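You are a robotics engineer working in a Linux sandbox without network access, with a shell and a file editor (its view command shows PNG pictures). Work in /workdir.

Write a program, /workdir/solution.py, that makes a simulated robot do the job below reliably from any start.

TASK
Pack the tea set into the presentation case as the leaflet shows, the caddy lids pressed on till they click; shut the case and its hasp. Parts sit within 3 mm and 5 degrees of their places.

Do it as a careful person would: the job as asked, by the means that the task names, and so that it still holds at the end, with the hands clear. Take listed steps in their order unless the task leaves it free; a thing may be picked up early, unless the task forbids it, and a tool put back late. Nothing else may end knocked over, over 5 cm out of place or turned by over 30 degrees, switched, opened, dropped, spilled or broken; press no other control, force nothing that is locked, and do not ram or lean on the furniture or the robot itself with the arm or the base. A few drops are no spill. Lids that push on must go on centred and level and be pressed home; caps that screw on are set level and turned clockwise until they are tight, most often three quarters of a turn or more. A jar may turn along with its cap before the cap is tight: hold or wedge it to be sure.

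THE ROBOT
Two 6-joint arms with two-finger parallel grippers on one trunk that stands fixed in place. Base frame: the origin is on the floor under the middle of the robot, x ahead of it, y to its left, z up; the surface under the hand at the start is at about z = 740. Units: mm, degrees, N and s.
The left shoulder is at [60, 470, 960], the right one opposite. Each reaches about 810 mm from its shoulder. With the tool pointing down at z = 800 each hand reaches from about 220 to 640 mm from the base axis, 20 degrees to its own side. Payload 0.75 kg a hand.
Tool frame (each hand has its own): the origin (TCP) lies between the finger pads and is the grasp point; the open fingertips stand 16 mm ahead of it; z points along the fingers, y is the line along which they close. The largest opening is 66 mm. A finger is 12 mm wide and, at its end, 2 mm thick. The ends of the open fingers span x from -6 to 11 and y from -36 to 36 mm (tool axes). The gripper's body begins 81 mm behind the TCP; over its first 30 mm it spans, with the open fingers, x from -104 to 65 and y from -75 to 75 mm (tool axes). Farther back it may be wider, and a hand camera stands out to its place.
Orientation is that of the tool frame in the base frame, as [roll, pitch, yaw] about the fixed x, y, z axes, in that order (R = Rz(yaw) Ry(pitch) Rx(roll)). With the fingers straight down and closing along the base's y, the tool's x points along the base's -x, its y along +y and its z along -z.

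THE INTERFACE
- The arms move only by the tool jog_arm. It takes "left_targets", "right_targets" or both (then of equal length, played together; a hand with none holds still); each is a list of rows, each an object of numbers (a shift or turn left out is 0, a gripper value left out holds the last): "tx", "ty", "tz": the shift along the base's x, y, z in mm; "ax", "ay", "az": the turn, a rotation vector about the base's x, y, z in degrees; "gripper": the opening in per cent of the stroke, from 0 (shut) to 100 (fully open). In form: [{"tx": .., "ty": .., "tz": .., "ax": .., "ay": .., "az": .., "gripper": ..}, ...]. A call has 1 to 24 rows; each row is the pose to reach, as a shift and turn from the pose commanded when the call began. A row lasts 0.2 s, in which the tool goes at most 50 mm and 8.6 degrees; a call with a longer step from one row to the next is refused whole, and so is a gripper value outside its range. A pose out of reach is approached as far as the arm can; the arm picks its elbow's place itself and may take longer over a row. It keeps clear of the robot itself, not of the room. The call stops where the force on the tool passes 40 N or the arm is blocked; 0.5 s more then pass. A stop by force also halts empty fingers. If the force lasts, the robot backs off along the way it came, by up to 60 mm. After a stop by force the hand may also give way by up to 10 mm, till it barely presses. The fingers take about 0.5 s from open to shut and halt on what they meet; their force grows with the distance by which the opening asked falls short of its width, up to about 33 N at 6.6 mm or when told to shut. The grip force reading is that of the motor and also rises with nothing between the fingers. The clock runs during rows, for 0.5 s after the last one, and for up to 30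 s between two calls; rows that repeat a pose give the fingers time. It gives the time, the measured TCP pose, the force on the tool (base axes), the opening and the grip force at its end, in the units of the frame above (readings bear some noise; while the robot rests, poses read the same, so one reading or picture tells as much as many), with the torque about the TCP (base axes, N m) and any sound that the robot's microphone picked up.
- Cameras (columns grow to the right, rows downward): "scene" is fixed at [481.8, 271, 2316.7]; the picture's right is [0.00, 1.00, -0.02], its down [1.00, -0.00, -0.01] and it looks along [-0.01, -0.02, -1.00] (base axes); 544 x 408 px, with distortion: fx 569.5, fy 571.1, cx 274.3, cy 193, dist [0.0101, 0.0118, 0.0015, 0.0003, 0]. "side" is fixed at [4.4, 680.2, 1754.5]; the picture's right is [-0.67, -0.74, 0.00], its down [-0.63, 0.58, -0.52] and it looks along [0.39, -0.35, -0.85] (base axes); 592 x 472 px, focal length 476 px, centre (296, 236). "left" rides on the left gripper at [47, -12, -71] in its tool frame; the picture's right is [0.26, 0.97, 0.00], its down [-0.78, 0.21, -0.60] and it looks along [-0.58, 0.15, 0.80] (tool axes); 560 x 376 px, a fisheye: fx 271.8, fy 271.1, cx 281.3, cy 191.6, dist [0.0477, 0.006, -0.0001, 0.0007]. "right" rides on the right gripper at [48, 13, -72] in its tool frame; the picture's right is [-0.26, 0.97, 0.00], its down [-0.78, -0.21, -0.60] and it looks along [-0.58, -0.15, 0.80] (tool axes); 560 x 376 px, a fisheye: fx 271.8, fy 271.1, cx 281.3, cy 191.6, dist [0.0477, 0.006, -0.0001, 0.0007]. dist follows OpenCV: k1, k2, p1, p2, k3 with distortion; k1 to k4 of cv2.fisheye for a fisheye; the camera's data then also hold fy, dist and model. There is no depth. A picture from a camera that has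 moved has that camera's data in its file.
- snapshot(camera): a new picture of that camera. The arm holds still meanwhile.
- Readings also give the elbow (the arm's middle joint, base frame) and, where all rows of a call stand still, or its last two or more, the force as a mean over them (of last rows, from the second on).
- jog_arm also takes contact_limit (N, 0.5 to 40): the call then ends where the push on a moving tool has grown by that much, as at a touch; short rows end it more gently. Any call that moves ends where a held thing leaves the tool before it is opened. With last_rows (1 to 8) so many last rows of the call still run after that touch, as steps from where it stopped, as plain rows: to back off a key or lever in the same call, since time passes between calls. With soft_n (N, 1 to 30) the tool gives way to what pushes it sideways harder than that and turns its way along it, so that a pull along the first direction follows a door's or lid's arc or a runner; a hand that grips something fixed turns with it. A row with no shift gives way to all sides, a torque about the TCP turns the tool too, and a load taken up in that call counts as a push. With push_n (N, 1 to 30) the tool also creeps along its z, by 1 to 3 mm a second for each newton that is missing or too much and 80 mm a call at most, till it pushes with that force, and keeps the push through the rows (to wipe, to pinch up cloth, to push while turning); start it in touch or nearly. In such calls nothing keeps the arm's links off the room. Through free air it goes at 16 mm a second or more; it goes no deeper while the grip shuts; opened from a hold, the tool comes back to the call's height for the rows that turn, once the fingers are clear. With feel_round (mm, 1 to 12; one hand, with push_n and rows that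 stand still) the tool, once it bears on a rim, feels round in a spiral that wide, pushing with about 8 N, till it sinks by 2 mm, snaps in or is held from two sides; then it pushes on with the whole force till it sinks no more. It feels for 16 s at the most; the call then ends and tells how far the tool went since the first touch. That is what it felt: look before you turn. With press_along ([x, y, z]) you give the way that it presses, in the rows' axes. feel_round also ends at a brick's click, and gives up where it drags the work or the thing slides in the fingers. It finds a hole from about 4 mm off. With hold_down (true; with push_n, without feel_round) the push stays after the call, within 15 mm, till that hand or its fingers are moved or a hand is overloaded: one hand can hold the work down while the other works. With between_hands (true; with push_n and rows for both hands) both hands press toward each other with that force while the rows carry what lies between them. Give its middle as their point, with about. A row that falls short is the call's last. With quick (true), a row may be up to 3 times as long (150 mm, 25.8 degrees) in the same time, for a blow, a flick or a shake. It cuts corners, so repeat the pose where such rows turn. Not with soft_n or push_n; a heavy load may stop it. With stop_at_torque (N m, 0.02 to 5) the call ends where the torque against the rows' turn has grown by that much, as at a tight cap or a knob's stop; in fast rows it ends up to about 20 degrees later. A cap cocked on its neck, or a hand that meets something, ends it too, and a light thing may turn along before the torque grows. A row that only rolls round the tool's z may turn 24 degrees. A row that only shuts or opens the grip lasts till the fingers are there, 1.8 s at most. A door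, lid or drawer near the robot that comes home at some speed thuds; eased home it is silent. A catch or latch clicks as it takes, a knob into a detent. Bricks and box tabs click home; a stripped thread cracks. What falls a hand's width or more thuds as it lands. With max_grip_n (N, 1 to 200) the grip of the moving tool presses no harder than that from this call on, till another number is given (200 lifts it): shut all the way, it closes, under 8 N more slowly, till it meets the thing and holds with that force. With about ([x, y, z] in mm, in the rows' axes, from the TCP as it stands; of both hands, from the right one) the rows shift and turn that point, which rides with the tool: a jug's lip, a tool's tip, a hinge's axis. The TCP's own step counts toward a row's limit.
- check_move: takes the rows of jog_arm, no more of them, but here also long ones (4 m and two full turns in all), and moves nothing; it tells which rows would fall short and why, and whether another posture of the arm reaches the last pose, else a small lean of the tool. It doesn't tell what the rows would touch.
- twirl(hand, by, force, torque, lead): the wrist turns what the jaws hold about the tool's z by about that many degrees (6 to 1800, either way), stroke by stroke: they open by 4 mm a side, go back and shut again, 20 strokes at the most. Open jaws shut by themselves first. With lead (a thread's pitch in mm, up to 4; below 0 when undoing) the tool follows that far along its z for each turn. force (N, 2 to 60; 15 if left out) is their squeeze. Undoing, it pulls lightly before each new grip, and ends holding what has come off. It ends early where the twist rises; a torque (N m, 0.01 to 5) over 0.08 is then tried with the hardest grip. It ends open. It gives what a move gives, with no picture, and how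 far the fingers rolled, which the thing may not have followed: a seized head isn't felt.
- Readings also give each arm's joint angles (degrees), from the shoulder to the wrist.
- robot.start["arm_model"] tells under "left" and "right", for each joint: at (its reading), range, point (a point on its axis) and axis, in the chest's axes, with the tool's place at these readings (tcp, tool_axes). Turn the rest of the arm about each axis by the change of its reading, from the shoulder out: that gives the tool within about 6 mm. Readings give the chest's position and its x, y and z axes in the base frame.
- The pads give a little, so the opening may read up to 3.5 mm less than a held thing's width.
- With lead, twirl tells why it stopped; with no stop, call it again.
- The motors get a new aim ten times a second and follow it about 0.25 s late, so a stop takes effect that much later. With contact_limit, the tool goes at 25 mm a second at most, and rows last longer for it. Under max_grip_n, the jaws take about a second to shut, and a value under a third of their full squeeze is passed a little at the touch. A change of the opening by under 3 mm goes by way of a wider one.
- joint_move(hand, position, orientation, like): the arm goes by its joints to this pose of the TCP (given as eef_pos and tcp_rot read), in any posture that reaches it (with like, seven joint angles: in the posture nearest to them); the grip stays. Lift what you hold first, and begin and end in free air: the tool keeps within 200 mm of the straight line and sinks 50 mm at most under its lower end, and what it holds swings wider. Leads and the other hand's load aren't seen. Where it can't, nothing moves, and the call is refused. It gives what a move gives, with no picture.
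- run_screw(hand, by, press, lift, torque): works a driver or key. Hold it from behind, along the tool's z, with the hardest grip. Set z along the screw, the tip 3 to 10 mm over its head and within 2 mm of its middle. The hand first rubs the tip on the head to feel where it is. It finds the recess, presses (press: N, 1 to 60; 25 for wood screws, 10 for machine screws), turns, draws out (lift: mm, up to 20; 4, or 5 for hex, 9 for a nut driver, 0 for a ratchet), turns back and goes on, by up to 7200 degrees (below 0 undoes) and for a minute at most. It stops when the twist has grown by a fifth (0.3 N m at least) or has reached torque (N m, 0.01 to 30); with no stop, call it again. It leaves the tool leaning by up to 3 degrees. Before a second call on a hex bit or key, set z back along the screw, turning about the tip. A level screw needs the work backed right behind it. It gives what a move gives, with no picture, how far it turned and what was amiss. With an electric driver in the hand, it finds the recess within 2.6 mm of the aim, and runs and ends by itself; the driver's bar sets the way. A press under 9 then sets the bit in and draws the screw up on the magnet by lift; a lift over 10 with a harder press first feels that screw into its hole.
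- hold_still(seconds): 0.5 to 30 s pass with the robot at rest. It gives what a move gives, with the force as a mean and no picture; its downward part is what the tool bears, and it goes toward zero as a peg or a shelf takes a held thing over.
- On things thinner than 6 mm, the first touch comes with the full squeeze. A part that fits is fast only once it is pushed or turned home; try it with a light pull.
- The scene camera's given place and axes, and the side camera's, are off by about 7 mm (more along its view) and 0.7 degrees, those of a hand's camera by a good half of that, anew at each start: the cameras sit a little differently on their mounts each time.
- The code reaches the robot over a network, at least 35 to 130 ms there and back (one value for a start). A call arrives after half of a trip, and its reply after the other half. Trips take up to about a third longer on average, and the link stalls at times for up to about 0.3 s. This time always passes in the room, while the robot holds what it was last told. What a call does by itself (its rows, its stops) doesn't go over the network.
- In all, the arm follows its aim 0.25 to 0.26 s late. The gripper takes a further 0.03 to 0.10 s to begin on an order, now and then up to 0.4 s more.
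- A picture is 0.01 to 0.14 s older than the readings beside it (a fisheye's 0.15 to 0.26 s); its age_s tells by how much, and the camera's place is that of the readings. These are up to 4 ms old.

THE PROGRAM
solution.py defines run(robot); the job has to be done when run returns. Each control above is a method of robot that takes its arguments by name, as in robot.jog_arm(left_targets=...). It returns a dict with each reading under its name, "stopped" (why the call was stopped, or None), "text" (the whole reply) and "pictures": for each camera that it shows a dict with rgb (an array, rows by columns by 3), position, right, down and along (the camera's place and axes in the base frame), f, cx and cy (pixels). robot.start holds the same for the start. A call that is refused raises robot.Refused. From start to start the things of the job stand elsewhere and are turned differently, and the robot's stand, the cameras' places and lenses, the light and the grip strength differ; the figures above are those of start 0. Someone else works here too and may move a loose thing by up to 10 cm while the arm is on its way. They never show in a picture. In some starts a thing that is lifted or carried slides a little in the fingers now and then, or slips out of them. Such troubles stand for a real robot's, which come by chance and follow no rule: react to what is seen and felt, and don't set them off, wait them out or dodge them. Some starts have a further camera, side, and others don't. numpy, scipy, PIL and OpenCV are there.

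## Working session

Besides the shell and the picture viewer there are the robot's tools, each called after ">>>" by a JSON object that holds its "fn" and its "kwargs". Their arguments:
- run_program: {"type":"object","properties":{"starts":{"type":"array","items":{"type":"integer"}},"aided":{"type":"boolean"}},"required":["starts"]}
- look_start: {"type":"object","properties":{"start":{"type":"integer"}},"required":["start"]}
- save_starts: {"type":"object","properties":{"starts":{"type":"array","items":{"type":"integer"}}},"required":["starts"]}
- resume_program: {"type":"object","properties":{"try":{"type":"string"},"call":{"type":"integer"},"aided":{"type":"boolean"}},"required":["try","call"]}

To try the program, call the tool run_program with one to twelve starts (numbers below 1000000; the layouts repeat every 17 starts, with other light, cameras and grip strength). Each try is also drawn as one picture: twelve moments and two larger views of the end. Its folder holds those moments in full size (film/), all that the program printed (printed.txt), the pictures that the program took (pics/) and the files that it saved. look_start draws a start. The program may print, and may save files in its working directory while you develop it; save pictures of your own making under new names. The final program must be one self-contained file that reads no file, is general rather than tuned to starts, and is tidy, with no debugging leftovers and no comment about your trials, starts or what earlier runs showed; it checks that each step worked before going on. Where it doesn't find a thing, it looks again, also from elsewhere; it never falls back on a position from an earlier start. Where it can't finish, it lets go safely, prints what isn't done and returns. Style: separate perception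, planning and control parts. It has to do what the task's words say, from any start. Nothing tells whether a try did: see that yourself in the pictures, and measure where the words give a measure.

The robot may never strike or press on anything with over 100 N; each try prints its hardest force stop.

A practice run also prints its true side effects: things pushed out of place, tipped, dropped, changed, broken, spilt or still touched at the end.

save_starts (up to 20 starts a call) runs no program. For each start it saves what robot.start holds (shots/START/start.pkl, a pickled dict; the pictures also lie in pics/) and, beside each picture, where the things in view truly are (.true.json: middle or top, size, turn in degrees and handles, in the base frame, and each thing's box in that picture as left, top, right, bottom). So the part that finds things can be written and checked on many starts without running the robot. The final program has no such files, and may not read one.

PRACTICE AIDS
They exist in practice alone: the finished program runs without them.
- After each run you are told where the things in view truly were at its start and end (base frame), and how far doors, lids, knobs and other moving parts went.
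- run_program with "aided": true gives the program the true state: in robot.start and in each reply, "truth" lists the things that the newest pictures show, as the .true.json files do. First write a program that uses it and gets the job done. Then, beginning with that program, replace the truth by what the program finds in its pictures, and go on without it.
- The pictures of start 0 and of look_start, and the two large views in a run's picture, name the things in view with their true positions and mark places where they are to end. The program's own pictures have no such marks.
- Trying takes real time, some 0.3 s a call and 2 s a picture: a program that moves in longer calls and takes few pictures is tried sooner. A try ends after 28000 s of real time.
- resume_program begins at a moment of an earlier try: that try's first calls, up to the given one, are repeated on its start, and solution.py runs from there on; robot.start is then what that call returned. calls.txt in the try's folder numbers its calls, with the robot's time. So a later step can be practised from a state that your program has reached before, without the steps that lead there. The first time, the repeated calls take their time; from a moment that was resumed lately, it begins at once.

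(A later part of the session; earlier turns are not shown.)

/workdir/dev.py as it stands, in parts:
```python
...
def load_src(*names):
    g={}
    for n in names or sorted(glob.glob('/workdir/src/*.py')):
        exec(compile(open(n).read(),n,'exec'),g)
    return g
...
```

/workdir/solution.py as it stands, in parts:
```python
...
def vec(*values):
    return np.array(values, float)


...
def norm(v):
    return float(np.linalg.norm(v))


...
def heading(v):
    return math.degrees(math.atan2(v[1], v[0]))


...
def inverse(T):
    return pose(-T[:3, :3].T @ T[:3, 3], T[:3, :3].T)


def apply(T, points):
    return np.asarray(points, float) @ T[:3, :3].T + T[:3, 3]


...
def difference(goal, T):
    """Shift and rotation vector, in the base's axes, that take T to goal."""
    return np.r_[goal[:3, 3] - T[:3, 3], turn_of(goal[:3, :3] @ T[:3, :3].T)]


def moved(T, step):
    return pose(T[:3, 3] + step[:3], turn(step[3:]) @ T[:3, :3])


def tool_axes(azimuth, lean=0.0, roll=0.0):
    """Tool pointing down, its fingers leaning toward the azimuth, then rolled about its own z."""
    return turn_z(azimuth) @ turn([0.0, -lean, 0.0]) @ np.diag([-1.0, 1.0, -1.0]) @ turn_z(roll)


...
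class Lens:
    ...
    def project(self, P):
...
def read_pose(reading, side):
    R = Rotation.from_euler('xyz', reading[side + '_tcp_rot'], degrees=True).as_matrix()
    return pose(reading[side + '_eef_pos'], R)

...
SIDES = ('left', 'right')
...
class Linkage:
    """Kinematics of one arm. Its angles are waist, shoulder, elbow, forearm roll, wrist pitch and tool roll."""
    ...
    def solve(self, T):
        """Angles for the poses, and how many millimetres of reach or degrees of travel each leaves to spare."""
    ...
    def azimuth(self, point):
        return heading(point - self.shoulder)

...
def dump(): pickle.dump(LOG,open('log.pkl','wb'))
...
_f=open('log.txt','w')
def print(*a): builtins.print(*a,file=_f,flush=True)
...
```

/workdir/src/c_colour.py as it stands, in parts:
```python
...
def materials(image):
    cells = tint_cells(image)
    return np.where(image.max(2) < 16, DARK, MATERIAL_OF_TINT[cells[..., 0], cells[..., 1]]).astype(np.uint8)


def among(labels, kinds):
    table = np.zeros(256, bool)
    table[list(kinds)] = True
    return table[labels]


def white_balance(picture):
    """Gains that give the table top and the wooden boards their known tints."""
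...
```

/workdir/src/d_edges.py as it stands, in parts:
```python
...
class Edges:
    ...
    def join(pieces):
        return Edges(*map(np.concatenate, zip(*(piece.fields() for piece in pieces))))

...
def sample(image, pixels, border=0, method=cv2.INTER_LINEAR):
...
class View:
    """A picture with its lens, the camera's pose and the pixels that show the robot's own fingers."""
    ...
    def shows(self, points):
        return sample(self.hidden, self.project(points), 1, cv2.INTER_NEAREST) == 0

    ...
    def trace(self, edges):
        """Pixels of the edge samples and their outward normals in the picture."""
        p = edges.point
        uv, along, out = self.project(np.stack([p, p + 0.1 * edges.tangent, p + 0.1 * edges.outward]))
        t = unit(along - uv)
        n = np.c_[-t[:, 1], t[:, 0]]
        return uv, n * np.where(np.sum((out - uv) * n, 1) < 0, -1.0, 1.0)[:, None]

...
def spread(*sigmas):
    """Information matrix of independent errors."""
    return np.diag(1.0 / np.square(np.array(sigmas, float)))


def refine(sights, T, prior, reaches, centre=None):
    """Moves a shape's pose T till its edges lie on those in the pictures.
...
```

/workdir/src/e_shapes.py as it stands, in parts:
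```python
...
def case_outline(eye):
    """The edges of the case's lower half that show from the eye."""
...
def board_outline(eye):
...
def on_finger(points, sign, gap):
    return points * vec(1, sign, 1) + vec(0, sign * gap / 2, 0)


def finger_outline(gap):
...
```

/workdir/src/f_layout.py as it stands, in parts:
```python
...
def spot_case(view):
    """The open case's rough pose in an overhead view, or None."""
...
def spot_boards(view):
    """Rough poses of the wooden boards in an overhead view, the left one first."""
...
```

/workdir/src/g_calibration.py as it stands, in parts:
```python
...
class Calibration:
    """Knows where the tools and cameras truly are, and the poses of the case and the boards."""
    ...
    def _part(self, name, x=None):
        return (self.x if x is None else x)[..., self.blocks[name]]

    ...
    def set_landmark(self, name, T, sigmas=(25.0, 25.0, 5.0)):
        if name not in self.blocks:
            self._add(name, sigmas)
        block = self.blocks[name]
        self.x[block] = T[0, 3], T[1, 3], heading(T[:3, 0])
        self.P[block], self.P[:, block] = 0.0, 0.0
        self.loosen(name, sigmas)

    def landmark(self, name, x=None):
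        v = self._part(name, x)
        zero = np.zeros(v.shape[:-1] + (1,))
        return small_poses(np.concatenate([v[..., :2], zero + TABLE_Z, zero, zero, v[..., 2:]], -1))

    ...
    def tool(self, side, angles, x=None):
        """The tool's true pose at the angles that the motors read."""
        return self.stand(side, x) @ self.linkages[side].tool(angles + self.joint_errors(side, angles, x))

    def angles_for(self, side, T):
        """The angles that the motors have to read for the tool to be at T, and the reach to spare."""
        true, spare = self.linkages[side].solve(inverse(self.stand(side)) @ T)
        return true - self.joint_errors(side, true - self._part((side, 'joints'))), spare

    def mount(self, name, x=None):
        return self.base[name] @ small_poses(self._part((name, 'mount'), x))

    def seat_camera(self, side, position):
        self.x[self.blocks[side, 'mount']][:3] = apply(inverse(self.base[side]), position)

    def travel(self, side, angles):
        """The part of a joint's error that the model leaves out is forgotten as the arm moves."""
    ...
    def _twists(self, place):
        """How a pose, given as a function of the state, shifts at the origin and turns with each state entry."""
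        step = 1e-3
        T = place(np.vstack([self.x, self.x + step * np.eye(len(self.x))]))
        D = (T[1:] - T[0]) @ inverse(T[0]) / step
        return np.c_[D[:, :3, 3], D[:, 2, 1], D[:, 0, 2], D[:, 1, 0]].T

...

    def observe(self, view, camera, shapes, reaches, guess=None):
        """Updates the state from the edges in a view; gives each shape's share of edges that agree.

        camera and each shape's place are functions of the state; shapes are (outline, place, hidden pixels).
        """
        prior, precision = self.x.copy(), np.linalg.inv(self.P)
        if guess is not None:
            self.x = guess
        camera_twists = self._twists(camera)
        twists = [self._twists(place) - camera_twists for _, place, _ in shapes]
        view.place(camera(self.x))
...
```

```bash
cd /workdir; cat > src/m_control.py <<'E'

# ======================================================================
# Control: moving a soft arm accurately
# ======================================================================

ROW_KEYS = ('tx', 'ty', 'tz', 'ax', 'ay', 'az')
FULL_GAP = 66.0


class Trouble(Exception):
    """A step did not work out."""


def between(a, b, shift_step, turn_step):
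    """Poses on the straight way from a to b, without a."""
    d = difference(b, a)
    count = max(1, math.ceil(max(norm(d[:3]) / shift_step, norm(d[3:]) / turn_step)))
    return [moved(a, d * i / count) for i in range(1, count + 1)]


class Arm:
    """Takes a tool to true poses. Each joint trails its command by a bias, and by a dead band against its motion."""

    DEAD_BAND = vec(0.2, 0.72, 0.3, 0.12, 0.12, 0.12)

    def __init__(self, robot, side, calibration):
        self.robot, self.side, self.calibration = robot, side, calibration
        self.linkage = calibration.linkages[side]
        self.command = read_pose(robot.start, side)
        self.bias = np.zeros(6)
        self.take(robot.start)

    def take(self, reading):
        self.angles = self.linkage.solve(read_pose(reading, self.side))[0]
        self.gap = reading[self.side + '_finger_gap']
        self.force = np.array(reading[self.side + '_force'], float)
        self.calibration.travel(self.side, self.angles)

    @property
    def pose(self):
        return self.calibration.tool(self.side, self.angles)

    def send(self, commands, **options):
        """Plays commanded poses; gap sets the fingers' opening (mm) from the first row on."""
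        gap = options.pop('gap', None)
        extra = {} if gap is None else {'gripper': float(np.clip(100.0 * gap / FULL_GAP, 0.0, 100.0))}
        commands = [T for a, b in zip([self.command] + commands, commands) for T in between(a, b, 48.0, 8.3)]
        for first in range(0, len(commands), 24):
            chunk = commands[first:first + 24]
            rows = [dict(zip(ROW_KEYS, difference(T, self.command).tolist()), **extra) for T in chunk]
            reply = self.robot.jog_arm(**{self.side + '_targets': rows}, **options)
            self.take(reply)
            self.command = read_pose(reply, self.side) if reply['stopped'] else chunk[-1]
            if reply['stopped']:
                break
        return reply

    def follow(self, path, pace=(36.0, 7.0), free=True, rest=1, **options):
        """Moves through true poses. Only a free move, which touches nothing, tells of the joints' bias."""
        path = [T for a, b in zip([self.pose] + list(path), path) for T in between(a, b, *pace)]
        goals = self.calibration.angles_for(self.side, np.array(path))[0]
        begin, lead, leads = self.angles, np.zeros(6), []
        for step in np.diff(np.vstack([begin, goals]), axis=0):
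            lead = np.clip(lead + 14.0 * step * self.DEAD_BAND, -self.DEAD_BAND, self.DEAD_BAND)
            leads.append(lead)
        aims = np.clip(goals + self.bias + leads, self.linkage.limits[:, 0] + 0.2, self.linkage.limits[:, 1] - 0.2)
        commands = list(self.linkage.tool(aims))
        reply = self.send(commands + commands[-1:] * rest, **options)
        if free and not reply['stopped']:
            lag = aims[-1] - self.angles
            slid = (np.abs(lead) > 0.95 * self.DEAD_BAND) & (np.abs(self.angles - begin) > 0.06)
            self.bias = np.where(slid, lag - lead, np.clip(self.bias, lag - self.DEAD_BAND, lag + self.DEAD_BAND))
        return reply

    def miss(self, T, point=(0.0, 0.0, 0.0)):
        """How far a point of the tool is from where it is with the tool at T."""
        return apply(self.pose, point) - apply(T, point)

    def settle(self, T, tolerance, point=(0.0, 0.0, 0.0), tries=4):
        """Corrects the pose till the point is within the tolerance, or twice that in height."""
        for _ in range(tries):
            if norm(self.miss(T, point) * vec(1, 1, 0.5)) < tolerance:
                break
            self.follow([T], rest=2)
        return norm(self.miss(T, point) * vec(1, 1, 0.5))

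    def set_gap(self, gap, **options):
        return self.send([self.command] * 3, gap=gap, **options)
E
cat > src/h_eyes.py <<'E'

# ======================================================================
# Perception: taking pictures, and keeping the calibration up to date with each
# ======================================================================

def cube_grid(reach, step):
    axis = np.arange(-reach, reach + 1e-6, step)
    return np.stack(np.meshgrid(axis, axis, axis), -1).reshape(-1, 3)


def paint(mask, view, polygon, steps=6):
    corners = np.concatenate([np.linspace(a, b, steps, endpoint=False)
                              for a, b in zip(polygon, np.roll(polygon, -1, 0))])
    cv2.fillPoly(mask, [np.round(np.clip(view.project(corners), -2000, 2000)).astype(np.int32)], 1)


def paint_hull(mask, view, points):
    pixels = view.project(points[apply(view.to_camera, points)[:, 2] > 5.0])
    if len(pixels) > 2:
        cv2.fillConvexPoly(mask, cv2.convexHull(np.round(np.clip(pixels, -2000, 2000)).astype(np.int32)), 1)


def grown(mask, pixels):
    return cv2.dilate(mask, np.ones((2 * pixels + 1,) * 2, np.uint8))


def finger_mask(view, tool, gap):
    mask = np.zeros_like(view.hidden)
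    for sign in (1, -1):
        paint(mask, view, apply(tool, on_finger(FINGER_SILHOUETTE, sign, gap)))
    return grown(mask, 3)


def camera_seat(view, gap):
    """Where a hand's camera sits in the tool's frame, from a view of the fingers that is placed in that frame."""
    shifts = cube_grid(15.0, 1.5)
    edges = finger_outline(gap)[::2]
    brightness = view.image @ np.float32(BRIGHTER)
    pixels, normals = view.project(edges.point + shifts[:, None]), view.trace(edges)[1]
    outer, inner = sample(brightness, pixels + 4 * normals), sample(brightness, pixels - 4 * normals)
    merit = np.mean(np.clip(np.log((outer + 10) / (inner + 10)), -0.5, 0.7) - np.clip(inner - 60, 0, 40) / 60, 1)
    fits = []
    for _ in range(4):
        shift = shifts[merit.argmax()]
        merit[np.linalg.norm(shifts - shift, axis=1) < 4] = -np.inf
        fits.append(refine([(view, lambda eye: finger_outline(gap))], pose(shift),
                           spread(4, 4, 4, 0.05, 0.05, 0.05), (6, 4, 3, 2), pose()))
    return view.eye - max(fits, key=lambda fit: fit.agreeing).T[:3, 3]


def rough_turn(view, landmarks):
    """The turn of the camera, about its own axes, that best lays the landmarks on their materials."""
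    probes = []
    for name, T in landmarks.items():
        eye = apply(inverse(T), view.eye)
        if name == 'case':
            edges = case_outline(eye)
            edges = edges[edges.change[:, 2] > 0.5]
            sides = [(-8.0, LINING, True), (14.0, LINING, False)]
        else:
            edges = board_outline(eye)
            sides = [(-10.0, BOARD, True), (10.0, TABLE, True)]
        probes += [(p, label, there) for offset, label, there in sides
                   for p in apply(T, edges.point + offset * edges.outward)]
    points, labels, there = map(np.array, zip(*probes))
    turns = cube_grid(10.0, 2.0)
    pixels = view.lens.project(apply(view.to_camera, points) @ Rotation.from_rotvec(turns, degrees=True).as_matrix())
    seen = sample(np.where(view.hidden > 0, DARK, view.labels).astype(np.uint8), pixels, DARK, cv2.INTER_NEAREST)
    votes = np.where((seen == labels) == there, 1, -1) * among(seen, (TABLE, BOARD, LINING, NAVY))
    return turns[votes.sum(1).argmax()]


class Eyes:
    """Gives views whose cameras are placed by the edges of the case and the boards."""

    def __init__(self, robot, calibration):
        self.robot, self.calibration = robot, calibration
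        self.boards = []
        pictures = robot.start['pictures']
        self.gains = {camera: white_balance(pictures[camera]) for camera in ('scene',) + SIDES}
        for side in SIDES:
            view, gap = View(pictures[side], calibration.mount(side)), robot.start[side + '_finger_gap']
            calibration.seat_camera(side, camera_seat(view, gap))
            calibration.observe(view, lambda x: calibration.mount(side, x),
                                [(lambda eye: finger_outline(gap), lambda x: pose() + 0 * x[..., :1, None], None)],
                                (2, 2))

    def landmarks(self):
        return {name: self.calibration.landmark(name) for name in ['case'] + self.boards}

    def _shapes(self, names, hidden):
        return [(case_outline if name == 'case' else board_outline,
                 lambda x, name=name: self.calibration.landmark(name, x), hidden) for name in names]

    def overhead(self):
        picture = self.robot.snapshot(camera='scene')['pictures']['scene']
        return View(picture, self.calibration.mount('scene'), self.gains['scene'])

    def find_landmarks(self):
        """Finds the case and the boards afresh in a picture from above."""
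        view = self.overhead()
        case = spot_case(view)
        if case is None:
            raise Trouble('the case is not in sight')
        self.calibration.set_landmark('case', case)
        boards = spot_boards(view)
        self.boards = ['board %d' % i for i in range(len(boards))]
        for name, T in zip(self.boards, boards):
            self.calibration.set_landmark(name, T)
        self.calibration.observe(view, lambda x: self.calibration.mount('scene', x),
                                 self._shapes(self.landmarks(), None), (4, 3, 2, 2))
        return view

    def look(self, arm, covers=()):
        """A view from the arm's camera; covers are the points of convex things that may hide landmarks."""
        calibration, side, angles = self.calibration, arm.side, arm.angles

        def camera(x):
            return calibration.tool(side, angles, x) @ calibration.mount(side, x)

        view = View(self.robot.snapshot(camera=side)['pictures'][side], camera(calibration.x), self.gains[side])
        view.hidden |= finger_mask(view, arm.pose, arm.gap)
        covered = np.zeros_like(view.hidden)
        for points in covers:
            paint_hull(covered, view, points)
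        covered = grown(covered, 4) | view.hidden
        names, doubt = [], 0.0
        for name, (outline, place, _) in zip(self.landmarks(), self._shapes(self.landmarks(), None)):
            T = place(calibration.x)
            points = apply(T, outline(apply(inverse(T), view.eye)).point)
            points = points[view.shows(points)]
            if len(points) >= 6:
                names.append(name)
                doubt = max(doubt, calibration.doubt(view, camera, place, points[::4]))
        view.support = {}
        if names:
            guess = None
            if doubt > 12.0:
                rotvec = view.T[:3, :3] @ rough_turn(view, self.landmarks())
                guess = calibration.explain_turn(camera, rotvec)
            reaches = [reach for reach in (20, 14, 10, 7) if reach < 3 * doubt] + [5, 3, 2, 2]
            view.support = dict(zip(names, calibration.observe(view, camera, self._shapes(names, covered),
                                                               reaches, guess)))
        view.tool = arm.pose
        return view
E
python3 - <<'E'
import re
s=open('/workdir/src/g_calibration.py').read()
s=s.replace('''    def observe(self, view, camera, shapes, reaches, guess=None):
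        """Updates the state from the edges in a view; gives each shape's share of edges that agree.
''','''    def explain_turn(self, camera, rotvec):
        """The likeliest state in which the camera is turned by so much."""
        J = self._twists(camera)[3:]
        return self.x + self.P @ J.T @ np.linalg.solve(J @ self.P @ J.T, np.radians(rotvec))

    def observe(self, view, camera, shapes, reaches, guess=None):
        """Updates the state from the edges in a view; gives how many of each shape's edges agree, and show.
''')
open('/workdir/src/g_calibration.py','w').write(s)
E
cat > exp/rec.py <<'E'

# ---------------- development wrapper (not part of the final program)
import pickle as _pickle
np.set_printoptions(suppress=True, precision=1, linewidth=200)
_LOGF = open('log.txt', 'w')
def say(*a):
    print(*a, file=_LOGF, flush=True)
class Recorder:
    def __init__(s, robot):
        s._r = robot; s.start = robot.start; s.Refused = robot.Refused; s.n = 0; s.last = robot.start
        s._f = open('calls.pkl', 'wb'); s._put('start', {}, robot.start)
    def _put(s, name, kw, o):
        o = dict(o)
        if o.get('pictures'):
            o['pictures'] = {c: dict(p, rgb=cv2.imencode('.png', np.asarray(p['rgb'])[..., :3], [cv2.IMWRITE_PNG_COMPRESSION, 1])[1].tobytes()) for c, p in o['pictures'].items()}
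        _pickle.dump((name, kw, o), s._f); s._f.flush()
    def __getattr__(s, name):
        f = getattr(s._r, name)
        def call(**kw):
            o = f(**kw); s.n += 1; s._put(name, kw, o); s.last = o
            extra = {k: v for k, v in o.items() if not k.startswith(('left_', 'right_', 'chest')) and k not in ('text', 'pictures', 'truth', 'time_s') and 'allow a turn' not in k and v}
            if extra: say('   call', s.n, name, extra)
            return o
        return call
    def note(s, kind, **k):
        _pickle.dump(('note', dict(k, kind=kind, n=s.n), {}), s._f); s._f.flush()
E
cat >> dev.py <<'E'
def calls_of(run,decode=True):
    f=open(run if '/' in run else f'/workdir/runs/{run}/calls.pkl','rb')
    while True:
        try: name,kw,o=pickle.load(f)
        except (EOFError,pickle.UnpicklingError): return
        if decode:
            for p in (o.get('pictures') or {}).values(): p['rgb']=cv2.imdecode(np.frombuffer(p['rgb'],np.uint8),1)
        yield name,kw,o
class Replay:
    class Refused(Exception): pass
    def __init__(s,run):
        s.it=(c for c in calls_of(run) if c[0]!='note'); s.start=next(s.it)[2]; s.n=0; s.last=s.start
    def note(s,*a,**k): pass
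    def __getattr__(s,name):
        def call(**kw):
            n,k,o=next(s.it); s.n+=1; s.last=o
            assert n==name,(s.n,n,name)
            return o
        return call
E
cat > build <<'E'
#!/bin/bash
cd /workdir; cat src/*.py "$@" > solution.py; python3 -m py_compile solution.py && wc -l solution.py
E
chmod +x build
cat > exp/e5.py <<'E'

def run(robot):
    robot = Recorder(robot); S = robot.start
    cal = Calibration(S, {s: Linkage(S, s) for s in SIDES})
    arms = {s: Arm(robot, s, cal) for s in SIDES}; eyes = Eyes(robot, cal)
    L, R = arms['left'], arms['right']
    def P(arm, p, lean=0, roll=0, az=None):
        p = np.array(p, float); return pose(p, tool_axes(arm.linkage.azimuth(p) if az is None else az, lean, roll))
    def look(arm, tag=''):
        v = eyes.look(arm); robot.note('view', side=arm.side, T=v.T, tool=arm.pose, gap=arm.gap, marks=eyes.landmarks(), tag=tag, other={s: a.pose for s, a in arms.items()})
        say('look', arm.side, tag, robot.n, {k: np.round(x).tolist() for k, x in v.support.items()}, cal._part('case')); return v
    def go(arm, T, **k):
        arm.follow([T], **k); say('go', arm.side, T[:3, 3], difference(arm.pose, T), 'bias', np.round(arm.bias, 2).tolist())
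    go(L, P(L, (380, 470, 1000))); go(R, P(R, (380, -400, 1000)))
    eyes.find_landmarks(); C = cal.landmark('case'); say(C[:3, 3], heading(C[:3, 0]))
    yc = C[1, 3]
    for arm, sg in ((L, 1), (R, -1)):
        for p, lean, roll in (((330, yc + sg * 250, 980), 0, 0), ((480, yc + sg * 280, 930), 10, 40), ((360, yc + sg * 130, 940), 15, -40), ((400, yc + sg * 130, 880), 15, 0)):
            go(arm, P(arm, p, lean, roll), rest=2); look(arm)
        rng = np.random.default_rng(1)
        for k in range(6):
            T = P(arm, vec(400, yc + sg * 130, 880) + rng.normal(0, 1, 3) * (30 if k % 2 else 3), 15, 0)
            for i in range(3):
                arm.follow([T], rest=2); say('  try', k, i, np.round(arm.miss(T), 2).tolist())
        go(arm, P(arm, (380, sg * 400, 1000)))
    # reach rule
    for lean, d in ((0, 590), (0, 600), (30, 690), (30, 700), (45, 715), (45, 725), (50, 730), (55, 736)):
        T = P(L, L.linkage.shoulder * [1, 1, 0] + vec(d, 0, 770), lean); a, sp = L.linkage.solve(T)
        o = robot.check_move(left_targets=[dict(zip(ROW_KEYS, difference(T, L.command).tolist()))]); say(lean, d, a, sp, o['text'][:200])
    # one hand seen by the other
    go(R, P(R, (330, -60, 1000), 0, 0, 90)); 
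    go(L, pose((330, 260, 1080), tool_axes(-90, 55, 0)), rest=2); look(L, 'hand')
    for roll in (45, 90, -90):
        go(R, P(R, (330, -60, 1000), 0, roll, 90), rest=2); look(L, 'hand')
    go(L, P(L, (380, 400, 1000)))
    # shelf
    go(R, pose((380, -300, 1050), tool_axes(-20, 60, 0)), rest=2); look(R, 'shelf')
    go(R, pose((350, -380, 1050), tool_axes(-60, 60, 0)), rest=2); look(R, 'shelf')
    go(R, pose((300, -380, 1020), tool_axes(-90, 50, 0)), rest=2); look(R, 'shelf')
E
./build exp/rec.py exp/e5.py
```

```text
1235 solution.py
```

>>> {"fn": "run_program", "kwargs": {"starts": [3,14], "aided": true}}

```text
start 3: the program ran to its end; ended at 110 s after 82 calls; force stops 0; side effects: none; picture: runs/008_start3/film.png
truly, at the start (base frame, mm): presentation case middle [521.0, 20.0, 762.0], turned -90.0 degrees; teapot middle [356.0, 286.0, 773.0], turned -147.0 degrees; infuser middle [598.0, 255.0, 764.0], turned 56.0 degrees; teapot lid middle [506.0, 322.0, 760.0], turned -47.0 degrees; pitcher middle [406.0, 383.0, 773.0], turned 7.0 degrees; tea sieve middle [598.0, 532.0, 749.0], turned 171.0 degrees; red caddy middle [586.0, 393.0, 777.0], turned 163.0 degrees; green caddy middle [318.0, 392.0, 769.0], turned 156.0 degrees; bamboo saucer middle [512.0, -291.0, 755.0], turned -178.0 degrees; flowered cup middle [348.0, -109.0, 757.0], turned 157.0 degrees; bamboo saucer middle [379.0, -334.0, 755.0], turned 75.0 degrees; flowered cup middle [765.0, -260.0, 757.0], turned 16.0 degrees; bamboo saucer middle [527.0, -199.0, 755.0], turned -45.0 degrees; flowered cup middle [312.0, -240.0, 759.0], turned -35.0 degrees; bamboo saucer middle [638.0, -409.0, 755.0], turned 30.0 degrees; flowered cup middle [535.0, -456.0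, 759.0], turned 0.0 degrees
truly, at the end (base frame, mm): presentation case middle [521.0, 20.0, 762.0], turned -90.0 degrees; teapot middle [356.0, 286.0, 773.0], turned -147.0 degrees; infuser middle [598.0, 255.0, 764.0], turned 56.0 degrees; teapot lid middle [506.0, 322.0, 760.0], turned -47.0 degrees; pitcher middle [406.0, 383.0, 773.0], turned 7.0 degrees; tea sieve middle [598.0, 532.0, 749.0], turned 171.0 degrees; red caddy middle [586.0, 393.0, 777.0], turned 163.0 degrees; green caddy middle [318.0, 392.0, 769.0], turned 156.0 degrees; bamboo saucer middle [512.0, -291.0, 755.0], turned -178.0 degrees; flowered cup middle [348.0, -109.0, 757.0], turned 157.0 degrees; bamboo saucer middle [379.0, -334.0, 755.0], turned 75.0 degrees; flowered cup middle [765.0, -260.0, 757.0], turned 16.0 degrees; bamboo saucer middle [527.0, -199.0, 755.0], turned -45.0 degrees; flowered cup middle [312.0, -240.0, 759.0], turned -35.0 degrees; bamboo saucer middle [638.0, -409.0, 755.0], turned 30.0 degrees; flowered cup middle [535.0, -456.0, 759.0], turned 0.0 degrees

start 14: the program ran to its end; ended at 115 s after 83 calls; force stops 0; side effects: none; picture: runs/008_start14/film.png
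truly, at the start (base frame, mm): presentation case middle [486.0, -34.0, 762.0], turned -88.0 degrees; teapot middle [296.0, 421.0, 773.0], turned 49.0 degrees; infuser middle [318.0, 242.0, 764.0], turned -132.0 degrees; teapot lid middle [288.0, 86.0, 752.0], turned -108.0 degrees; pitcher middle [437.0, 485.0, 765.0], turned 157.0 degrees; tea sieve middle [466.0, 205.0, 757.0], turned 142.0 degrees; red caddy middle [549.0, 483.0, 769.0], turned -168.0 degrees; green caddy middle [497.0, 354.0, 777.0], turned 160.0 degrees; bamboo saucer middle [327.0, -331.0, 755.0], turned 77.0 degrees; flowered cup middle [343.0, -515.0, 759.0], turned 157.0 degrees; bamboo saucer middle [298.0, -55.0, 747.0], turned 22.0 degrees; flowered cup middle [651.0, -343.0, 759.0], turned 151.0 degrees; bamboo saucer middle [523.0, -337.0, 755.0], turned 1.0 degrees; flowered cup middle [683.0, -260.0, 757.0], turned 97.0 degrees; bamboo saucer middle [474.0, -493.0, 753.0], turned 175.0 degrees; flowered cup middle [417.0, -346.0, 765.0], turned 160.0 degrees
truly, at the end (base frame, mm): presentation case middle [486.0, -34.0, 762.0], turned -88.0 degrees; teapot middle [296.0, 421.0, 773.0], turned 49.0 degrees; infuser middle [318.0, 242.0, 764.0], turned -132.0 degrees; teapot lid middle [288.0, 86.0, 752.0], turned -108.0 degrees; pitcher middle [437.0, 485.0, 765.0], turned 157.0 degrees; tea sieve middle [466.0, 205.0, 757.0], turned 142.0 degrees; red caddy middle [549.0, 483.0, 769.0], turned -168.0 degrees; green caddy middle [497.0, 354.0, 777.0], turned 160.0 degrees; bamboo saucer middle [327.0, -331.0, 755.0], turned 77.0 degrees; flowered cup middle [343.0, -515.0, 759.0], turned 157.0 degrees; bamboo saucer middle [298.0, -55.0, 747.0], turned 22.0 degrees; flowered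 cup middle [651.0, -343.0, 759.0], turned 151.0 degrees; bamboo saucer middle [523.0, -337.0, 755.0], turned 1.0 degrees; flowered cup middle [683.0, -260.0, 757.0], turned 97.0 degrees; bamboo saucer middle [474.0, -493.0, 753.0], turned 175.0 degrees; flowered cup middle [417.0, -346.0, 765.0], turned 160.0 degrees
```

```bash
cd /workdir; ls runs | tail -3; cut -c1-230 runs/008_start3/log.txt
```

```text
007_start14
008_start14
008_start3
go left [ 380.  470. 1000.] [-0.9 -0.1  3.8 -1.1  0.4  0.1] bias [-0.67, 0.06, 0.67, 1.12, -1.14, -0.79]
go right [ 380. -400. 1000.] [-1.4 -3.6 -1.5  0.9  0.7 -0.1] bias [1.17, -0.0, -0.3, -1.01, -0.22, 1.25]
[525.2  17.2 740. ] -89.2901864994929
go left [330.  267.2 980. ] [-1.6  1.4  0.5  0.1  0.2 -0.4] bias [-0.7, 0.34, 0.44, 1.12, -1.39, -1.2]
look left  5 {'case': [244.0, 248.0], 'board 0': [83.0, 95.0], 'board 1': [6.0, 13.0]} [528.8  19.  -89.4]
go left [480.  297.2 930. ] [-3.6 -1.2 -4.6 -0.   1.4 -0. ] bias [-0.6, -0.17, 0.41, 1.69, -2.1, -1.31]
look left  7 {'case': [240.0, 247.0], 'board 0': [59.0, 65.0], 'board 1': [30.0, 52.0]} [530.   19.7 -89.6]
go left [360.  147.2 940. ] [ 1.1 -3.5  3.6 -0.7 -1.4 -0.4] bias [-0.16, 0.28, 0.41, 0.92, -0.84, -0.95]
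look left  9 {'case': [236.0, 240.0], 'board 0': [54.0, 66.0], 'board 1': [21.0, 46.0]} [530.3  20.4 -89.7]
go left [400.  147.2 880. ] [-3.2  5.6 -4.4  0.2  1.   0.2] bias [-0.64, 0.43, -0.63, 1.52, -0.82, -1.69]
look left  11 {'case': [242.0, 259.0], 'board 0': [27.0, 34.0], 'board 1': [26.0, 44.0]} [530.5  20.3 -89.7]
  try 0 0 [-0.72, -3.52, 2.26]
  try 0 1 [4.1, 1.08, 2.27]
  try 0 2 [-1.27, -2.27, 1.44]
  try 1 0 [-1.05, 0.35, -0.49]
  try 1 1 [1.36, 0.8, 0.03]
  try 1 2 [-0.24, 0.89, -0.38]
  try 2 0 [-2.61, 0.97, -3.75]
  try 2 1 [1.51, 0.84, 0.5]
  try 2 2 [-0.51, -1.18, 0.5]
  try 3 0 [1.42, 3.35, -1.97]
  try 3 1 [-0.01, -1.07, 1.15]
  try 3 2 [-0.71, 0.12, -0.97]
  try 4 0 [-1.32, -1.15, 2.04]
  try 4 1 [1.0, 1.08, 0.33]
  try 4 2 [-0.18, -0.13, 0.14]
  try 5 0 [2.77, -0.04, -1.65]
  try 5 1 [-1.27, -1.69, 0.65]
  try 5 2 [0.16, 0.64, 0.36]
go left [ 380.  400. 1000.] [ 1.   3.9  1.   0.8 -0.7  1. ] bias [-0.9, 0.43, -0.06, 1.13, -0.45, -1.15]
go right [ 330.  -232.8  980. ] [-5.1  5.  -2.3 -0.2  0.1  0.2] bias [-0.02, -0.16, -0.55, -0.91, -0.0, 0.23]
look right  32 {'case': [291.0, 305.0], 'board 0': [19.0, 40.0], 'board 1': [84.0, 98.0]} [530.1  20.4 -89.7]
go right [ 480.  -262.8  930. ] [ 0.9 -5.5 -2.  -0.5 -0.4  0.1] bias [0.43, 0.05, -1.3, -0.36, 0.63, 0.63]
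look right  34 {'case': [146.0, 153.0], 'board 1': [56.0, 70.0]} [530.4  21.1 -89.7]
go right [ 360.  -112.8  940. ] [-2.7  1.6  1.6 -0.1  1.3  0.5] bias [0.46, -0.28, -0.35, -1.5, -0.87, 1.59]
look right  36 {'case': [285.0, 296.0], 'board 0': [50.0, 109.0], 'board 1': [23.0, 28.0]} [529.8  21.9 -89.8]
go right [ 400.  -112.8  880. ] [ 1.2  0.3 -1.4  0.1 -0.6  0. ] bias [0.44, -0.29, -0.67, -1.12, -0.06, 1.24]
look right  38 {'case': [234.0, 257.0], 'board 0': [22.0, 45.0], 'board 1': [40.0, 41.0]} [529.7  21.6 -89.8]
  try 0 0 [0.19, 0.16, -0.39]
  try 0 1 [0.17, -0.85, -0.03]
  try 0 2 [0.76, -0.08, 0.52]
  try 1 0 [-0.73, -0.35, -0.26]
  try 1 1 [0.72, -0.06, 0.64]
  try 1 2 [0.63, 0.03, 0.65]
  try 2 0 [-0.52, 2.17, -0.85]
  try 2 1 [-0.9, 1.35, 0.4]
  try 2 2 [1.56, -1.79, -0.49]
  try 3 0 [-1.23, -1.28, -2.7]
  try 3 1 [-0.04, 0.09, 0.24]
  try 3 2 [0.34, 0.59, 0.66]
  try 4 0 [-0.74, -0.05, -0.45]
  try 4 1 [-0.75, -0.05, -0.45]
  try 4 2 [-1.05, -0.54, -0.46]
  try 5 0 [0.9, -1.88, 1.52]
  try 5 1 [-1.59, 2.47, 1.34]
  try 5 2 [0.25, 0.55, 0.43]
go right [ 380. -400. 1000.] [ 3.  -0.   2.8 -0.1 -0.8 -0.6] bias [0.21, -0.19, 0.02, -0.77, -0.03, 0.5]
0 590 [ 0.  64.9 37.4  0.  77.7  0. ] 7.69017377218109 every row is in reach
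0 600 [ 0. 70. 27.  0. 83.  0.] -0.04359142684249662 every row is in reach
30 690 [ 0.  67.6 37.2  0.  45.3  0. ] 3.6073994290109397 every row is in reach
30 700 [ 0.  72.8 26.6  0.  50.6  0. ] -4.1819434913273525 every row is in reach
45 715 [ 0.  65.7 47.4  0.  21.9  0. ] 6.4238093172037765 every row is in reach
45 725 [ 0.  68.9 40.8  0.  25.3  0. ] 1.6046725960138275 every row is in reach
50 730 [ 0.  68.3 44.6  0.  17.   0. ] 2.4846429408776345 every row is in reach
55 736 [ 0.  68.8 46.5  0.   9.7  0. ] 1.762240411643404 every row is in reach
go right [ 330.  -60. 1000.] [-2.3 -0.5 -4.7 -0.9  0.9 -0.2] bias [0.13, -0.84, 0.19, -1.05, -0.79, 0.2]
go left [ 330.  260. 1080.] [-1.  -1.9 -3.8  1.   2.9 -1. ] bias [-0.34, -1.2, 1.29, -0.04, -2.25, 1.08]
look left hand 68 {'case': [278.0, 285.0], 'board 1': [86.0, 120.0]} [529.6  21.8 -89.8]
go right [ 330.  -60. 1000.] [ 3.  -1.6  0.2  0.3 -0.7  0.1] bias [0.13, -0.41, 0.11, -0.67, 0.06, 0.57]
look left hand 70 {'case': [259.0, 285.0], 'board 1': [84.0, 120.0]} [529.4  21.8 -89.8]
go right [ 330.  -60. 1000.] [-0.8 -1.2 -1.2 -0.4 -0.5 -0.2] bias [-0.13, -0.13, -0.59, -0.04, 0.41, 0.14]
look left hand 72 {'case': [224.0, 285.0], 'board 1': [81.0, 120.0]} [529.4  21.8 -89.8]
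   call 73 jog_arm {'right hand out of reach, approached as far as the arm can': 'row 18 (row 18: joint 6 at its end (1 is at the shoulder); short by 2.0 mm and 5.0 degrees)'}
   call 74 jog_arm {'right hand out of reach, approached as far as the arm can': 'row 1 (row 1: joint 6 at its end (1 is at the shoulder); short by 1.0 mm and 7.0 degrees)'}
go right [ 330.  -60. 1000.] [ 1.8 -3.  -0.4 -1.8  1.6 61.8] bias [-0.13, -1.46, 1.64, 0.87, -2.58, -298.03]
look left hand 75 {'case': [153.0, 284.0], 'board 1': [76.0, 120.0]} [529.4  21.8 -89.8]
go left [ 380.  400. 1000.] [-0.4 -1.9  2.6 -1.5 -1.6 -1.7] bias [-0.6, 0.01, 0.34, 1.2, -0.73, -1.2]
go right [ 380. -300. 1050.] [ -2.6  -0.9 -10.5  16.4  -5.5  -7.9] bias [-0.06, -0.7, -1.25, 2.18, 0.18, -300.09]
look right shelf 78 {'board 1': [10.0, 17.0]} [529.3  21.6 -89.8]
go right [ 350. -380. 1050.] [-2.5  1.9 -3.8  2.  -2.8 -2.5] bias [-0.42, -1.13, -1.37, 1.41, -0.02, -299.17]
look right shelf 80 {} [529.3  21.6 -89.8]
go right [ 300. -380. 1020.] [ 2.2  2.3 -0.3  0.3  0.8  0.3] bias [-0.26, -1.68, -0.59, 1.15, -0.08, -298.21]
look right shelf 82 {} [529.3  21.6 -89.8]
```

```bash
cd /workdir; cat > exp/joint2.py <<'E'
from dev import *
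g=load_src(); globals().update(g)
def moves(run):
    C=list(calls_of(run,False)); S=C[0][2]; S2={**S}
    K={s:Linkage(S,s) for s in SIDES}; cmd={s:read_pose(S,s) for s in SIDES}; out=[]; last={s:K[s].solve(cmd[s])[0] for s in SIDES}; lastc=dict(last); n=0
    for name,kw,o in C[1:]:
        if name!='note': n+=1
        if name!='jog_arm': continue
        for s in SIDES:
            if s+'_targets' in kw:
                rows=[moved(cmd[s],vec(*[r[k] for k in ROW_KEYS])) for r in kw[s+'_targets']]; cmd[s]=rows[-1]
                a=K[s].solve(read_pose(o,s))[0]; c=K[s].solve(cmd[s])[0]
                if o['stopped']: cmd[s]=read_pose(o,s)
                out.append(dict(n=n,side=s,c=c,a=a,a0=last[s],c0=lastc[s],rows=len(rows),kw=kw,o=o)); last[s]=a; lastc[s]=c
    return out
if __name__=='__main__':
  for m in moves(sys.argv[1]):
    if m['side']==sys.argv[2] and int(sys.argv[3])<=m['n']<=int(sys.argv[4]): print(m['n'],' | '.join('%5.2f %5.2f %5.2f'%(np.clip(dc,-9,9),np.clip(da,-9,9),l) for dc,da,l in list(zip(m['c']-m['c0'],m['a']-m['a0'],m['c']-m['a']))[:6]))
E
./py exp/joint2.py 008_start3 left 10 30; echo; ./py exp/joint2.py 008_start14 left 10 30
```

```text
10  4.27  4.35 -0.44 |  9.00  9.00  1.15 | -2.06 -0.85 -0.93 | -0.91 -1.51  1.64 | -6.61 -6.63 -0.94 |  9.00  9.00 -1.57
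12 -0.55 -0.43 -0.57 | -1.65 -0.21 -0.30 | -0.73 -1.18 -0.48 |  0.85  0.51  1.98 |  0.25  0.27 -0.96 | -0.98 -0.59 -1.95
13  0.67  0.79 -0.68 |  0.76  0.01  0.45 |  1.04  0.00  0.56 |  0.34  0.06  2.25 | -0.22 -0.12 -1.06 | -0.15  0.14 -2.24
14 -0.92 -0.96 -0.64 | -0.09 -0.05  0.42 |  0.44  0.22  0.78 |  0.27  0.71  1.81 | -0.10  0.12 -1.28 | -0.28 -0.84 -1.68
15 -0.84 -0.90 -0.58 | -9.00 -8.61 -0.27 |  9.00  9.00  0.66 | -0.68 -0.50  1.63 | -1.99 -1.93 -1.34 |  0.80  0.72 -1.61
16  0.38  0.18 -0.38 |  1.14 -0.01  0.88 | -0.73 -0.02 -0.05 |  0.26  0.29  1.61 | -0.06 -0.38 -1.02 | -0.41 -0.34 -1.67
17 -0.34 -0.02 -0.70 |  0.12 -0.01  1.01 | -0.12  0.05 -0.21 | -0.24 -0.39  1.76 |  0.55  0.27 -0.75 |  0.41  0.66 -1.92
18  1.28  0.71 -0.12 |  8.62  8.67  0.96 | -9.00 -9.00 -0.60 |  0.39  0.26  1.89 |  1.69  1.67 -0.73 | -0.73 -0.83 -1.82
19  0.17  0.40 -0.35 | -1.65 -0.18 -0.51 | -0.38 -0.53 -0.45 | -0.36 -0.20  1.73 | -0.09  0.11 -0.93 |  0.58  0.51 -1.76
20 -0.63 -0.44 -0.54 |  0.42 -0.06 -0.03 |  0.75  0.11  0.19 |  0.32  0.28  1.77 | -0.14 -0.16 -0.92 | -0.42 -0.62 -1.55
21  1.40  1.49 -0.64 |  0.67  0.04  0.60 | -3.89 -2.89 -0.81 | -0.44 -0.45  1.79 |  3.62  3.06 -0.36 |  0.68  0.82 -1.69
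22 -0.89 -0.53 -1.01 | -0.42 -0.04  0.22 | -0.40 -0.57 -0.64 |  0.50  0.05  2.24 |  0.32  0.40 -0.44 | -0.61  0.14 -2.44
23  0.32 -0.03 -0.66 |  0.39  0.00  0.60 |  0.77  0.43 -0.31 |  0.21  0.25  2.19 | -0.32 -0.34 -0.42 | -0.51 -0.49 -2.45
24 -1.32 -1.25 -0.73 |  0.78  0.22  1.16 |  2.96  2.87 -0.22 | -0.25  0.16  1.77 | -3.37 -3.09 -0.71 |  0.07 -0.49 -1.89
25  0.68  0.38 -0.42 |  0.22  0.22  1.16 |  0.09  0.00 -0.14 | -0.21  0.06  1.50 | -0.29 -0.14 -0.86 |  0.47  0.23 -1.64
26 -0.50 -0.07 -0.85 | -0.69  0.02  0.45 |  0.08 -0.00 -0.06 | -0.27 -0.46  1.69 | -0.15 -0.00 -1.01 |  0.25  0.45 -1.85
27  2.18  2.05 -0.73 |  3.59  3.42  0.62 | -3.63 -3.57 -0.12 |  0.43 -0.02  2.14 |  0.27  0.15 -0.89 | -0.45  0.07 -2.36
28 -0.68 -0.59 -0.82 | -1.98 -0.63 -0.73 |  1.14  0.57  0.45 |  0.21  0.43  1.91 | -0.22 -0.17 -0.94 | -0.27 -0.39 -2.24
29  0.72  0.47 -0.57 |  1.53  0.01  0.80 | -0.47  0.03 -0.04 | -0.46 -0.50  1.96 |  0.31  0.09 -0.72 |  0.36  0.22 -2.10
30  9.00  9.00 -0.70 | -9.00 -9.00 -0.29 |  9.00  9.00 -0.36 |  0.52  1.23  1.25 |  9.00  9.00 -0.33 | -0.10 -1.16 -1.03

10  4.84  5.16 -0.30 |  9.00  8.85  0.83 | -2.60 -2.55 -0.90 | -1.62 -2.79  1.32 | -5.34 -4.68 -0.62 |  9.00  9.00 -1.23
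12 -0.83 -0.73 -0.41 | -1.55 -0.07 -0.65 |  0.84  0.23 -0.30 |  1.61  1.60  1.33 | -0.63 -0.81 -0.45 | -1.43 -1.48 -1.18
13  0.69  0.46 -0.18 |  0.40 -0.02 -0.23 | -0.29 -0.01 -0.58 | -0.47 -0.36  1.21 |  0.41  0.24 -0.27 |  0.52  0.49 -1.16
14 -0.57 -0.41 -0.35 |  0.20  0.00 -0.03 |  0.05 -0.04 -0.48 |  0.37  0.21  1.37 | -0.29  0.04 -0.60 | -0.46 -0.73 -0.88
15 -1.31 -1.17 -0.49 | -9.00 -8.65 -0.59 |  9.00  9.00 -0.05 | -0.32 -0.24  1.29 | -2.52 -2.68 -0.44 |  0.75  1.08 -1.21
16 -0.15 -0.01 -0.63 |  1.49  0.10  0.80 |  0.24  0.35 -0.16 |  0.41 -0.07  1.76 |  0.40  0.26 -0.29 | -0.82 -0.06 -1.97
17 -0.14 -0.22 -0.56 | -0.99 -0.05 -0.15 | -0.70 -0.19 -0.67 |  0.23  0.54  1.45 | -0.34  0.13 -0.76 | -0.53 -1.07 -1.43
18  1.74  1.26 -0.08 |  9.00  8.51  0.69 | -9.00 -9.00 -0.65 | -0.55 -0.37  1.28 |  2.30  1.80 -0.26 |  0.78  0.50 -1.14
19  0.07  0.25 -0.26 | -1.56 -0.01 -0.86 |  0.39 -0.19 -0.07 |  0.30  0.03  1.54 |  0.26  0.70 -0.70 | -0.01  0.31 -1.47
20 -0.58 -0.35 -0.48 | -0.12 -0.00 -0.98 |  0.23 -0.04  0.20 | -0.03  0.02  1.50 | -0.68 -0.15 -1.22 | -0.27 -0.45 -1.29
21  1.38  1.07 -0.17 |  0.58 -0.03 -0.36 | -3.75 -2.96 -0.59 | -0.03  0.40  1.07 |  3.26  2.58 -0.55 |  0.42  0.09 -0.96
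22 -0.49  0.02 -0.69 |  0.33 -0.06  0.04 | -0.19 -0.07 -0.72 | -0.38 -0.56  1.25 |  0.44  0.14 -0.25 |  0.09  0.47 -1.34
23 -0.11 -0.03 -0.77 |  0.51  0.03  0.52 | -0.13 -0.19 -0.65 |  0.42  0.02  1.65 |  0.29  0.36 -0.32 | -0.62 -0.04 -1.91
24 -1.11 -1.22 -0.65 |  0.38  0.07  0.83 |  3.91  3.11  0.14 |  0.16  0.19  1.62 | -3.87 -3.29 -0.90 | -0.34 -0.70 -1.55
25  0.51  0.31 -0.46 |  0.31  0.20  0.93 |  0.20  0.44 -0.10 | -0.20 -0.01  1.43 | -0.34 -0.44 -0.80 |  0.61  0.41 -1.35
26 -0.60 -0.14 -0.92 |  0.11  0.13  0.91 | -0.85 -0.04 -0.91 |  0.02 -0.05  1.50 |  0.34  0.01 -0.47 | -0.24  0.19 -1.78
27  2.13  1.76 -0.55 |  2.77  2.70  0.98 | -3.35 -3.21 -1.06 |  0.09 -0.02  1.60 |  0.43  0.41 -0.45 | -0.24 -0.32 -1.70
28 -0.32 -0.10 -0.77 |  0.03  0.08  0.93 | -0.14 -0.30 -0.90 |  0.03 -0.08  1.71 | -0.05 -0.08 -0.42 |  0.32  0.25 -1.62
29  0.28 -0.03 -0.45 | -0.85  0.02  0.06 |  0.75  0.11 -0.26 |  0.13  0.60  1.24 |  0.11  0.05 -0.36 | -0.40 -0.92 -1.10
30  9.00  9.00  0.19 | -9.00 -9.00 -0.65 |  9.00  9.00 -0.04 | -0.47 -0.18  0.95 |  9.00  9.00 -0.59 |  0.98  0.02 -0.15
```

```bash
cd /workdir; cat > exp/joint3.py <<'E'
from joint2 import *
M=[m for m in moves('008_start3')+moves('008_start14') if m['side']=='left' and 10<=m['n']<=30]
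S=next(calls_of('008_start3',False))[2]; K=Linkage(S,'left')
R=np.array([m['a']-K.angles(m['o']) for m in M]); print(R.mean(0),R.std(0)); print(np.corrcoef(R.T))
D=np.array([difference(read_pose(m['o'],'left'),K.tool(K.angles(m['o']))) for m in M]); print(D.mean(0),D.std(0))
print('lag by joint readings')
for m in M[:20]: print(m['n'],np.round(np.clip(m['c']-m['c0'],-9,9),2),np.round(m['c']-K.angles(m['o']),2),np.round(difference(K.tool(m['c']),read_pose(m['o'],'left')),2))
# idle arm
for m in moves('008_start3')[3:12]: print(m['side'],m['o']['right_eef_pos'],m['o']['right_tcp_rot'],m['o']['right_joint angles'])
E
./py exp/joint3.py
```

```text
[-0.01 -0.    0.    0.01 -0.05 -0.06] [0.04 0.04 0.05 0.05 0.06 0.07]
[[ 1.   -0.04  0.28 -0.36 -0.12  0.44]
 [-0.04  1.   -0.6   0.1   0.61 -0.15]
 [ 0.28 -0.6   1.   -0.23 -0.71  0.18]
 [-0.36  0.1  -0.23  1.    0.16 -0.77]
 [-0.12  0.61 -0.71  0.16  1.   -0.07]
 [ 0.44 -0.15  0.18 -0.77 -0.07  1.  ]]
[ 0.09 -0.14  0.04 -0.04 -0.03  0.04] [0.19 0.26 0.26 0.05 0.05 0.05]
lag by joint readings
10 [ 4.27  9.   -2.06 -0.91 -6.61  9.  ] [-0.49  1.07 -0.92  1.74 -1.03 -1.75] [ 5.51 -4.61 -3.49  0.23 -1.25  0.23]
12 [-0.55 -1.65 -0.73  0.85  0.25 -0.98] [-0.55 -0.28 -0.55  1.98 -0.99 -1.93] [ 4.89 -4.42  6.06 -0.38 -2.11  0.33]
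13 [ 0.67  0.76  1.04  0.34 -0.22 -0.15] [-0.68  0.48  0.5   2.32 -1.11 -2.37] [-0.22  0.16 -5.6   0.93 -1.02  0.33]
14 [-0.92 -0.09  0.44  0.27 -0.1  -0.28] [-0.6   0.39  0.84  1.79 -1.31 -1.65] [-1.15  0.03 -6.35  0.72 -0.88  0.03]
15 [-0.84 -9.    9.   -0.68 -1.99  0.8 ] [-0.54 -0.2   0.67  1.61 -1.31 -1.65] [ 0.31 -0.92 -0.3  -0.02 -1.37  0.07]
16 [ 0.38  1.14 -0.73  0.26 -0.06 -0.41] [-0.36  0.94 -0.06  1.67 -0.97 -1.76] [ 2.66 -1.27 -5.19  0.49 -0.82  0.36]
17 [-0.34  0.12 -0.12 -0.24  0.55  0.41] [-0.69  0.96 -0.18  1.83 -0.82 -2.05] [ 1.26 -2.55 -5.52  0.72 -0.71  0.21]
18 [ 1.28  8.62 -9.    0.39  1.69 -0.73] [-0.11  0.97 -0.59  1.92 -0.74 -1.88] [ 5.92 -0.72 -3.85  0.56 -1.11  0.66]
19 [ 0.17 -1.65 -0.38 -0.36 -0.09  0.58] [-0.34 -0.47 -0.47  1.77 -1.03 -1.9 ] [ 5.67 -3.57  7.51 -0.59 -2.1   0.47]
20 [-0.63  0.42  0.75  0.32 -0.14 -0.42] [-0.56 -0.05  0.17  1.79 -0.97 -1.62] [ 1.45 -1.54  0.13  0.25 -1.35  0.04]
21 [ 1.4   0.67 -3.89 -0.44  3.62  0.68] [-0.67  0.62 -0.82  1.86 -0.35 -1.83] [ 3.45 -4.03 -0.04  0.45 -1.24  0.17]
22 [-0.89 -0.42 -0.4   0.5   0.32 -0.61] [-0.96  0.2  -0.62  2.15 -0.53 -2.35] [ 1.94 -5.29  2.34  0.36 -1.62  0.34]
23 [ 0.32  0.39  0.77  0.21 -0.32 -0.51] [-0.65  0.58 -0.25  2.16 -0.55 -2.55] [ 2.09 -1.62 -2.72  0.84 -1.06  0.71]
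24 [-1.32  0.78  2.96 -0.25 -3.37  0.07] [-0.67  1.16 -0.19  1.8  -0.83 -1.88] [ 0.43 -2.64 -7.47  0.87 -0.62  0.19]
25 [ 0.68  0.22  0.09 -0.21 -0.29  0.47] [-0.49  1.18 -0.21  1.59 -0.82 -1.71] [ 1.64 -1.34 -7.83  0.71 -0.53  0.38]
26 [-0.5  -0.69  0.08 -0.27 -0.15  0.25] [-0.89  0.49 -0.13  1.72 -0.97 -1.96] [ 0.3  -4.28 -2.34  0.24 -1.16  0.06]
27 [ 2.18  3.59 -3.63  0.43  0.27 -0.45] [-0.71  0.59 -0.06  2.05 -1.   -2.31] [ 1.46 -2.58 -3.71  0.63 -1.16  0.45]
28 [-0.68 -1.98  1.14  0.21 -0.22 -0.27] [-0.79 -0.79  0.49  1.96 -1.01 -2.28] [-0.23 -2.75  4.59 -0.09 -1.66  0.36]
29 [ 0.72  1.53 -0.47 -0.46  0.31  0.36] [-0.57  0.84 -0.08  1.99 -0.7  -2.21] [ 1.16 -0.98 -5.69  0.85 -0.79  0.45]
30 [ 9.   -9.    9.    0.52  9.   -0.1 ] [-0.72 -0.28 -0.28  1.22 -0.41 -1.01] [ 2.74 -0.35  3.67  0.96 -1.27  0.05]
left [377.8, -403.7, 997.4] [179.0, -0.7, -167.8] [11.2, -4.7, 0.0, 107.6, 1.0, 77.9, -1.2]
left [377.6, -403.5, 997.3] [179.0, -0.7, -167.8] [11.2, -4.7, 0.0, 107.6, 1.0, 77.9, -1.2]
left [377.5, -403.5, 997.1] [179.0, -0.7, -167.8] [11.2, -4.7, 0.0, 107.7, 1.0, 77.8, -1.2]
left [377.4, -403.5, 997.0] [179.0, -0.8, -167.8] [11.2, -4.7, 0.0, 107.7, 1.0, 77.8, -1.2]
left [377.4, -403.6, 996.9] [179.0, -0.8, -167.8] [11.2, -4.7, 0.0, 107.7, 1.0, 77.8, -1.2]
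left [377.4, -403.6, 996.8] [179.0, -0.8, -167.8] [11.2, -4.7, 0.0, 107.7, 1.0, 77.8, -1.2]
left [377.3, -403.6, 996.4] [179.0, -0.8, -167.8] [11.2, -4.7, 0.0, 107.7, 1.0, 77.8, -1.2]
left [377.3, -403.6, 996.4] [179.0, -0.8, -167.8] [11.2, -4.7, 0.0, 107.7, 1.0, 77.8, -1.2]
left [377.3, -403.6, 996.3] [179.0, -0.8, -167.8] [11.2, -4.7, 0.0, 107.7, 1.0, 77.8, -1.2]
```

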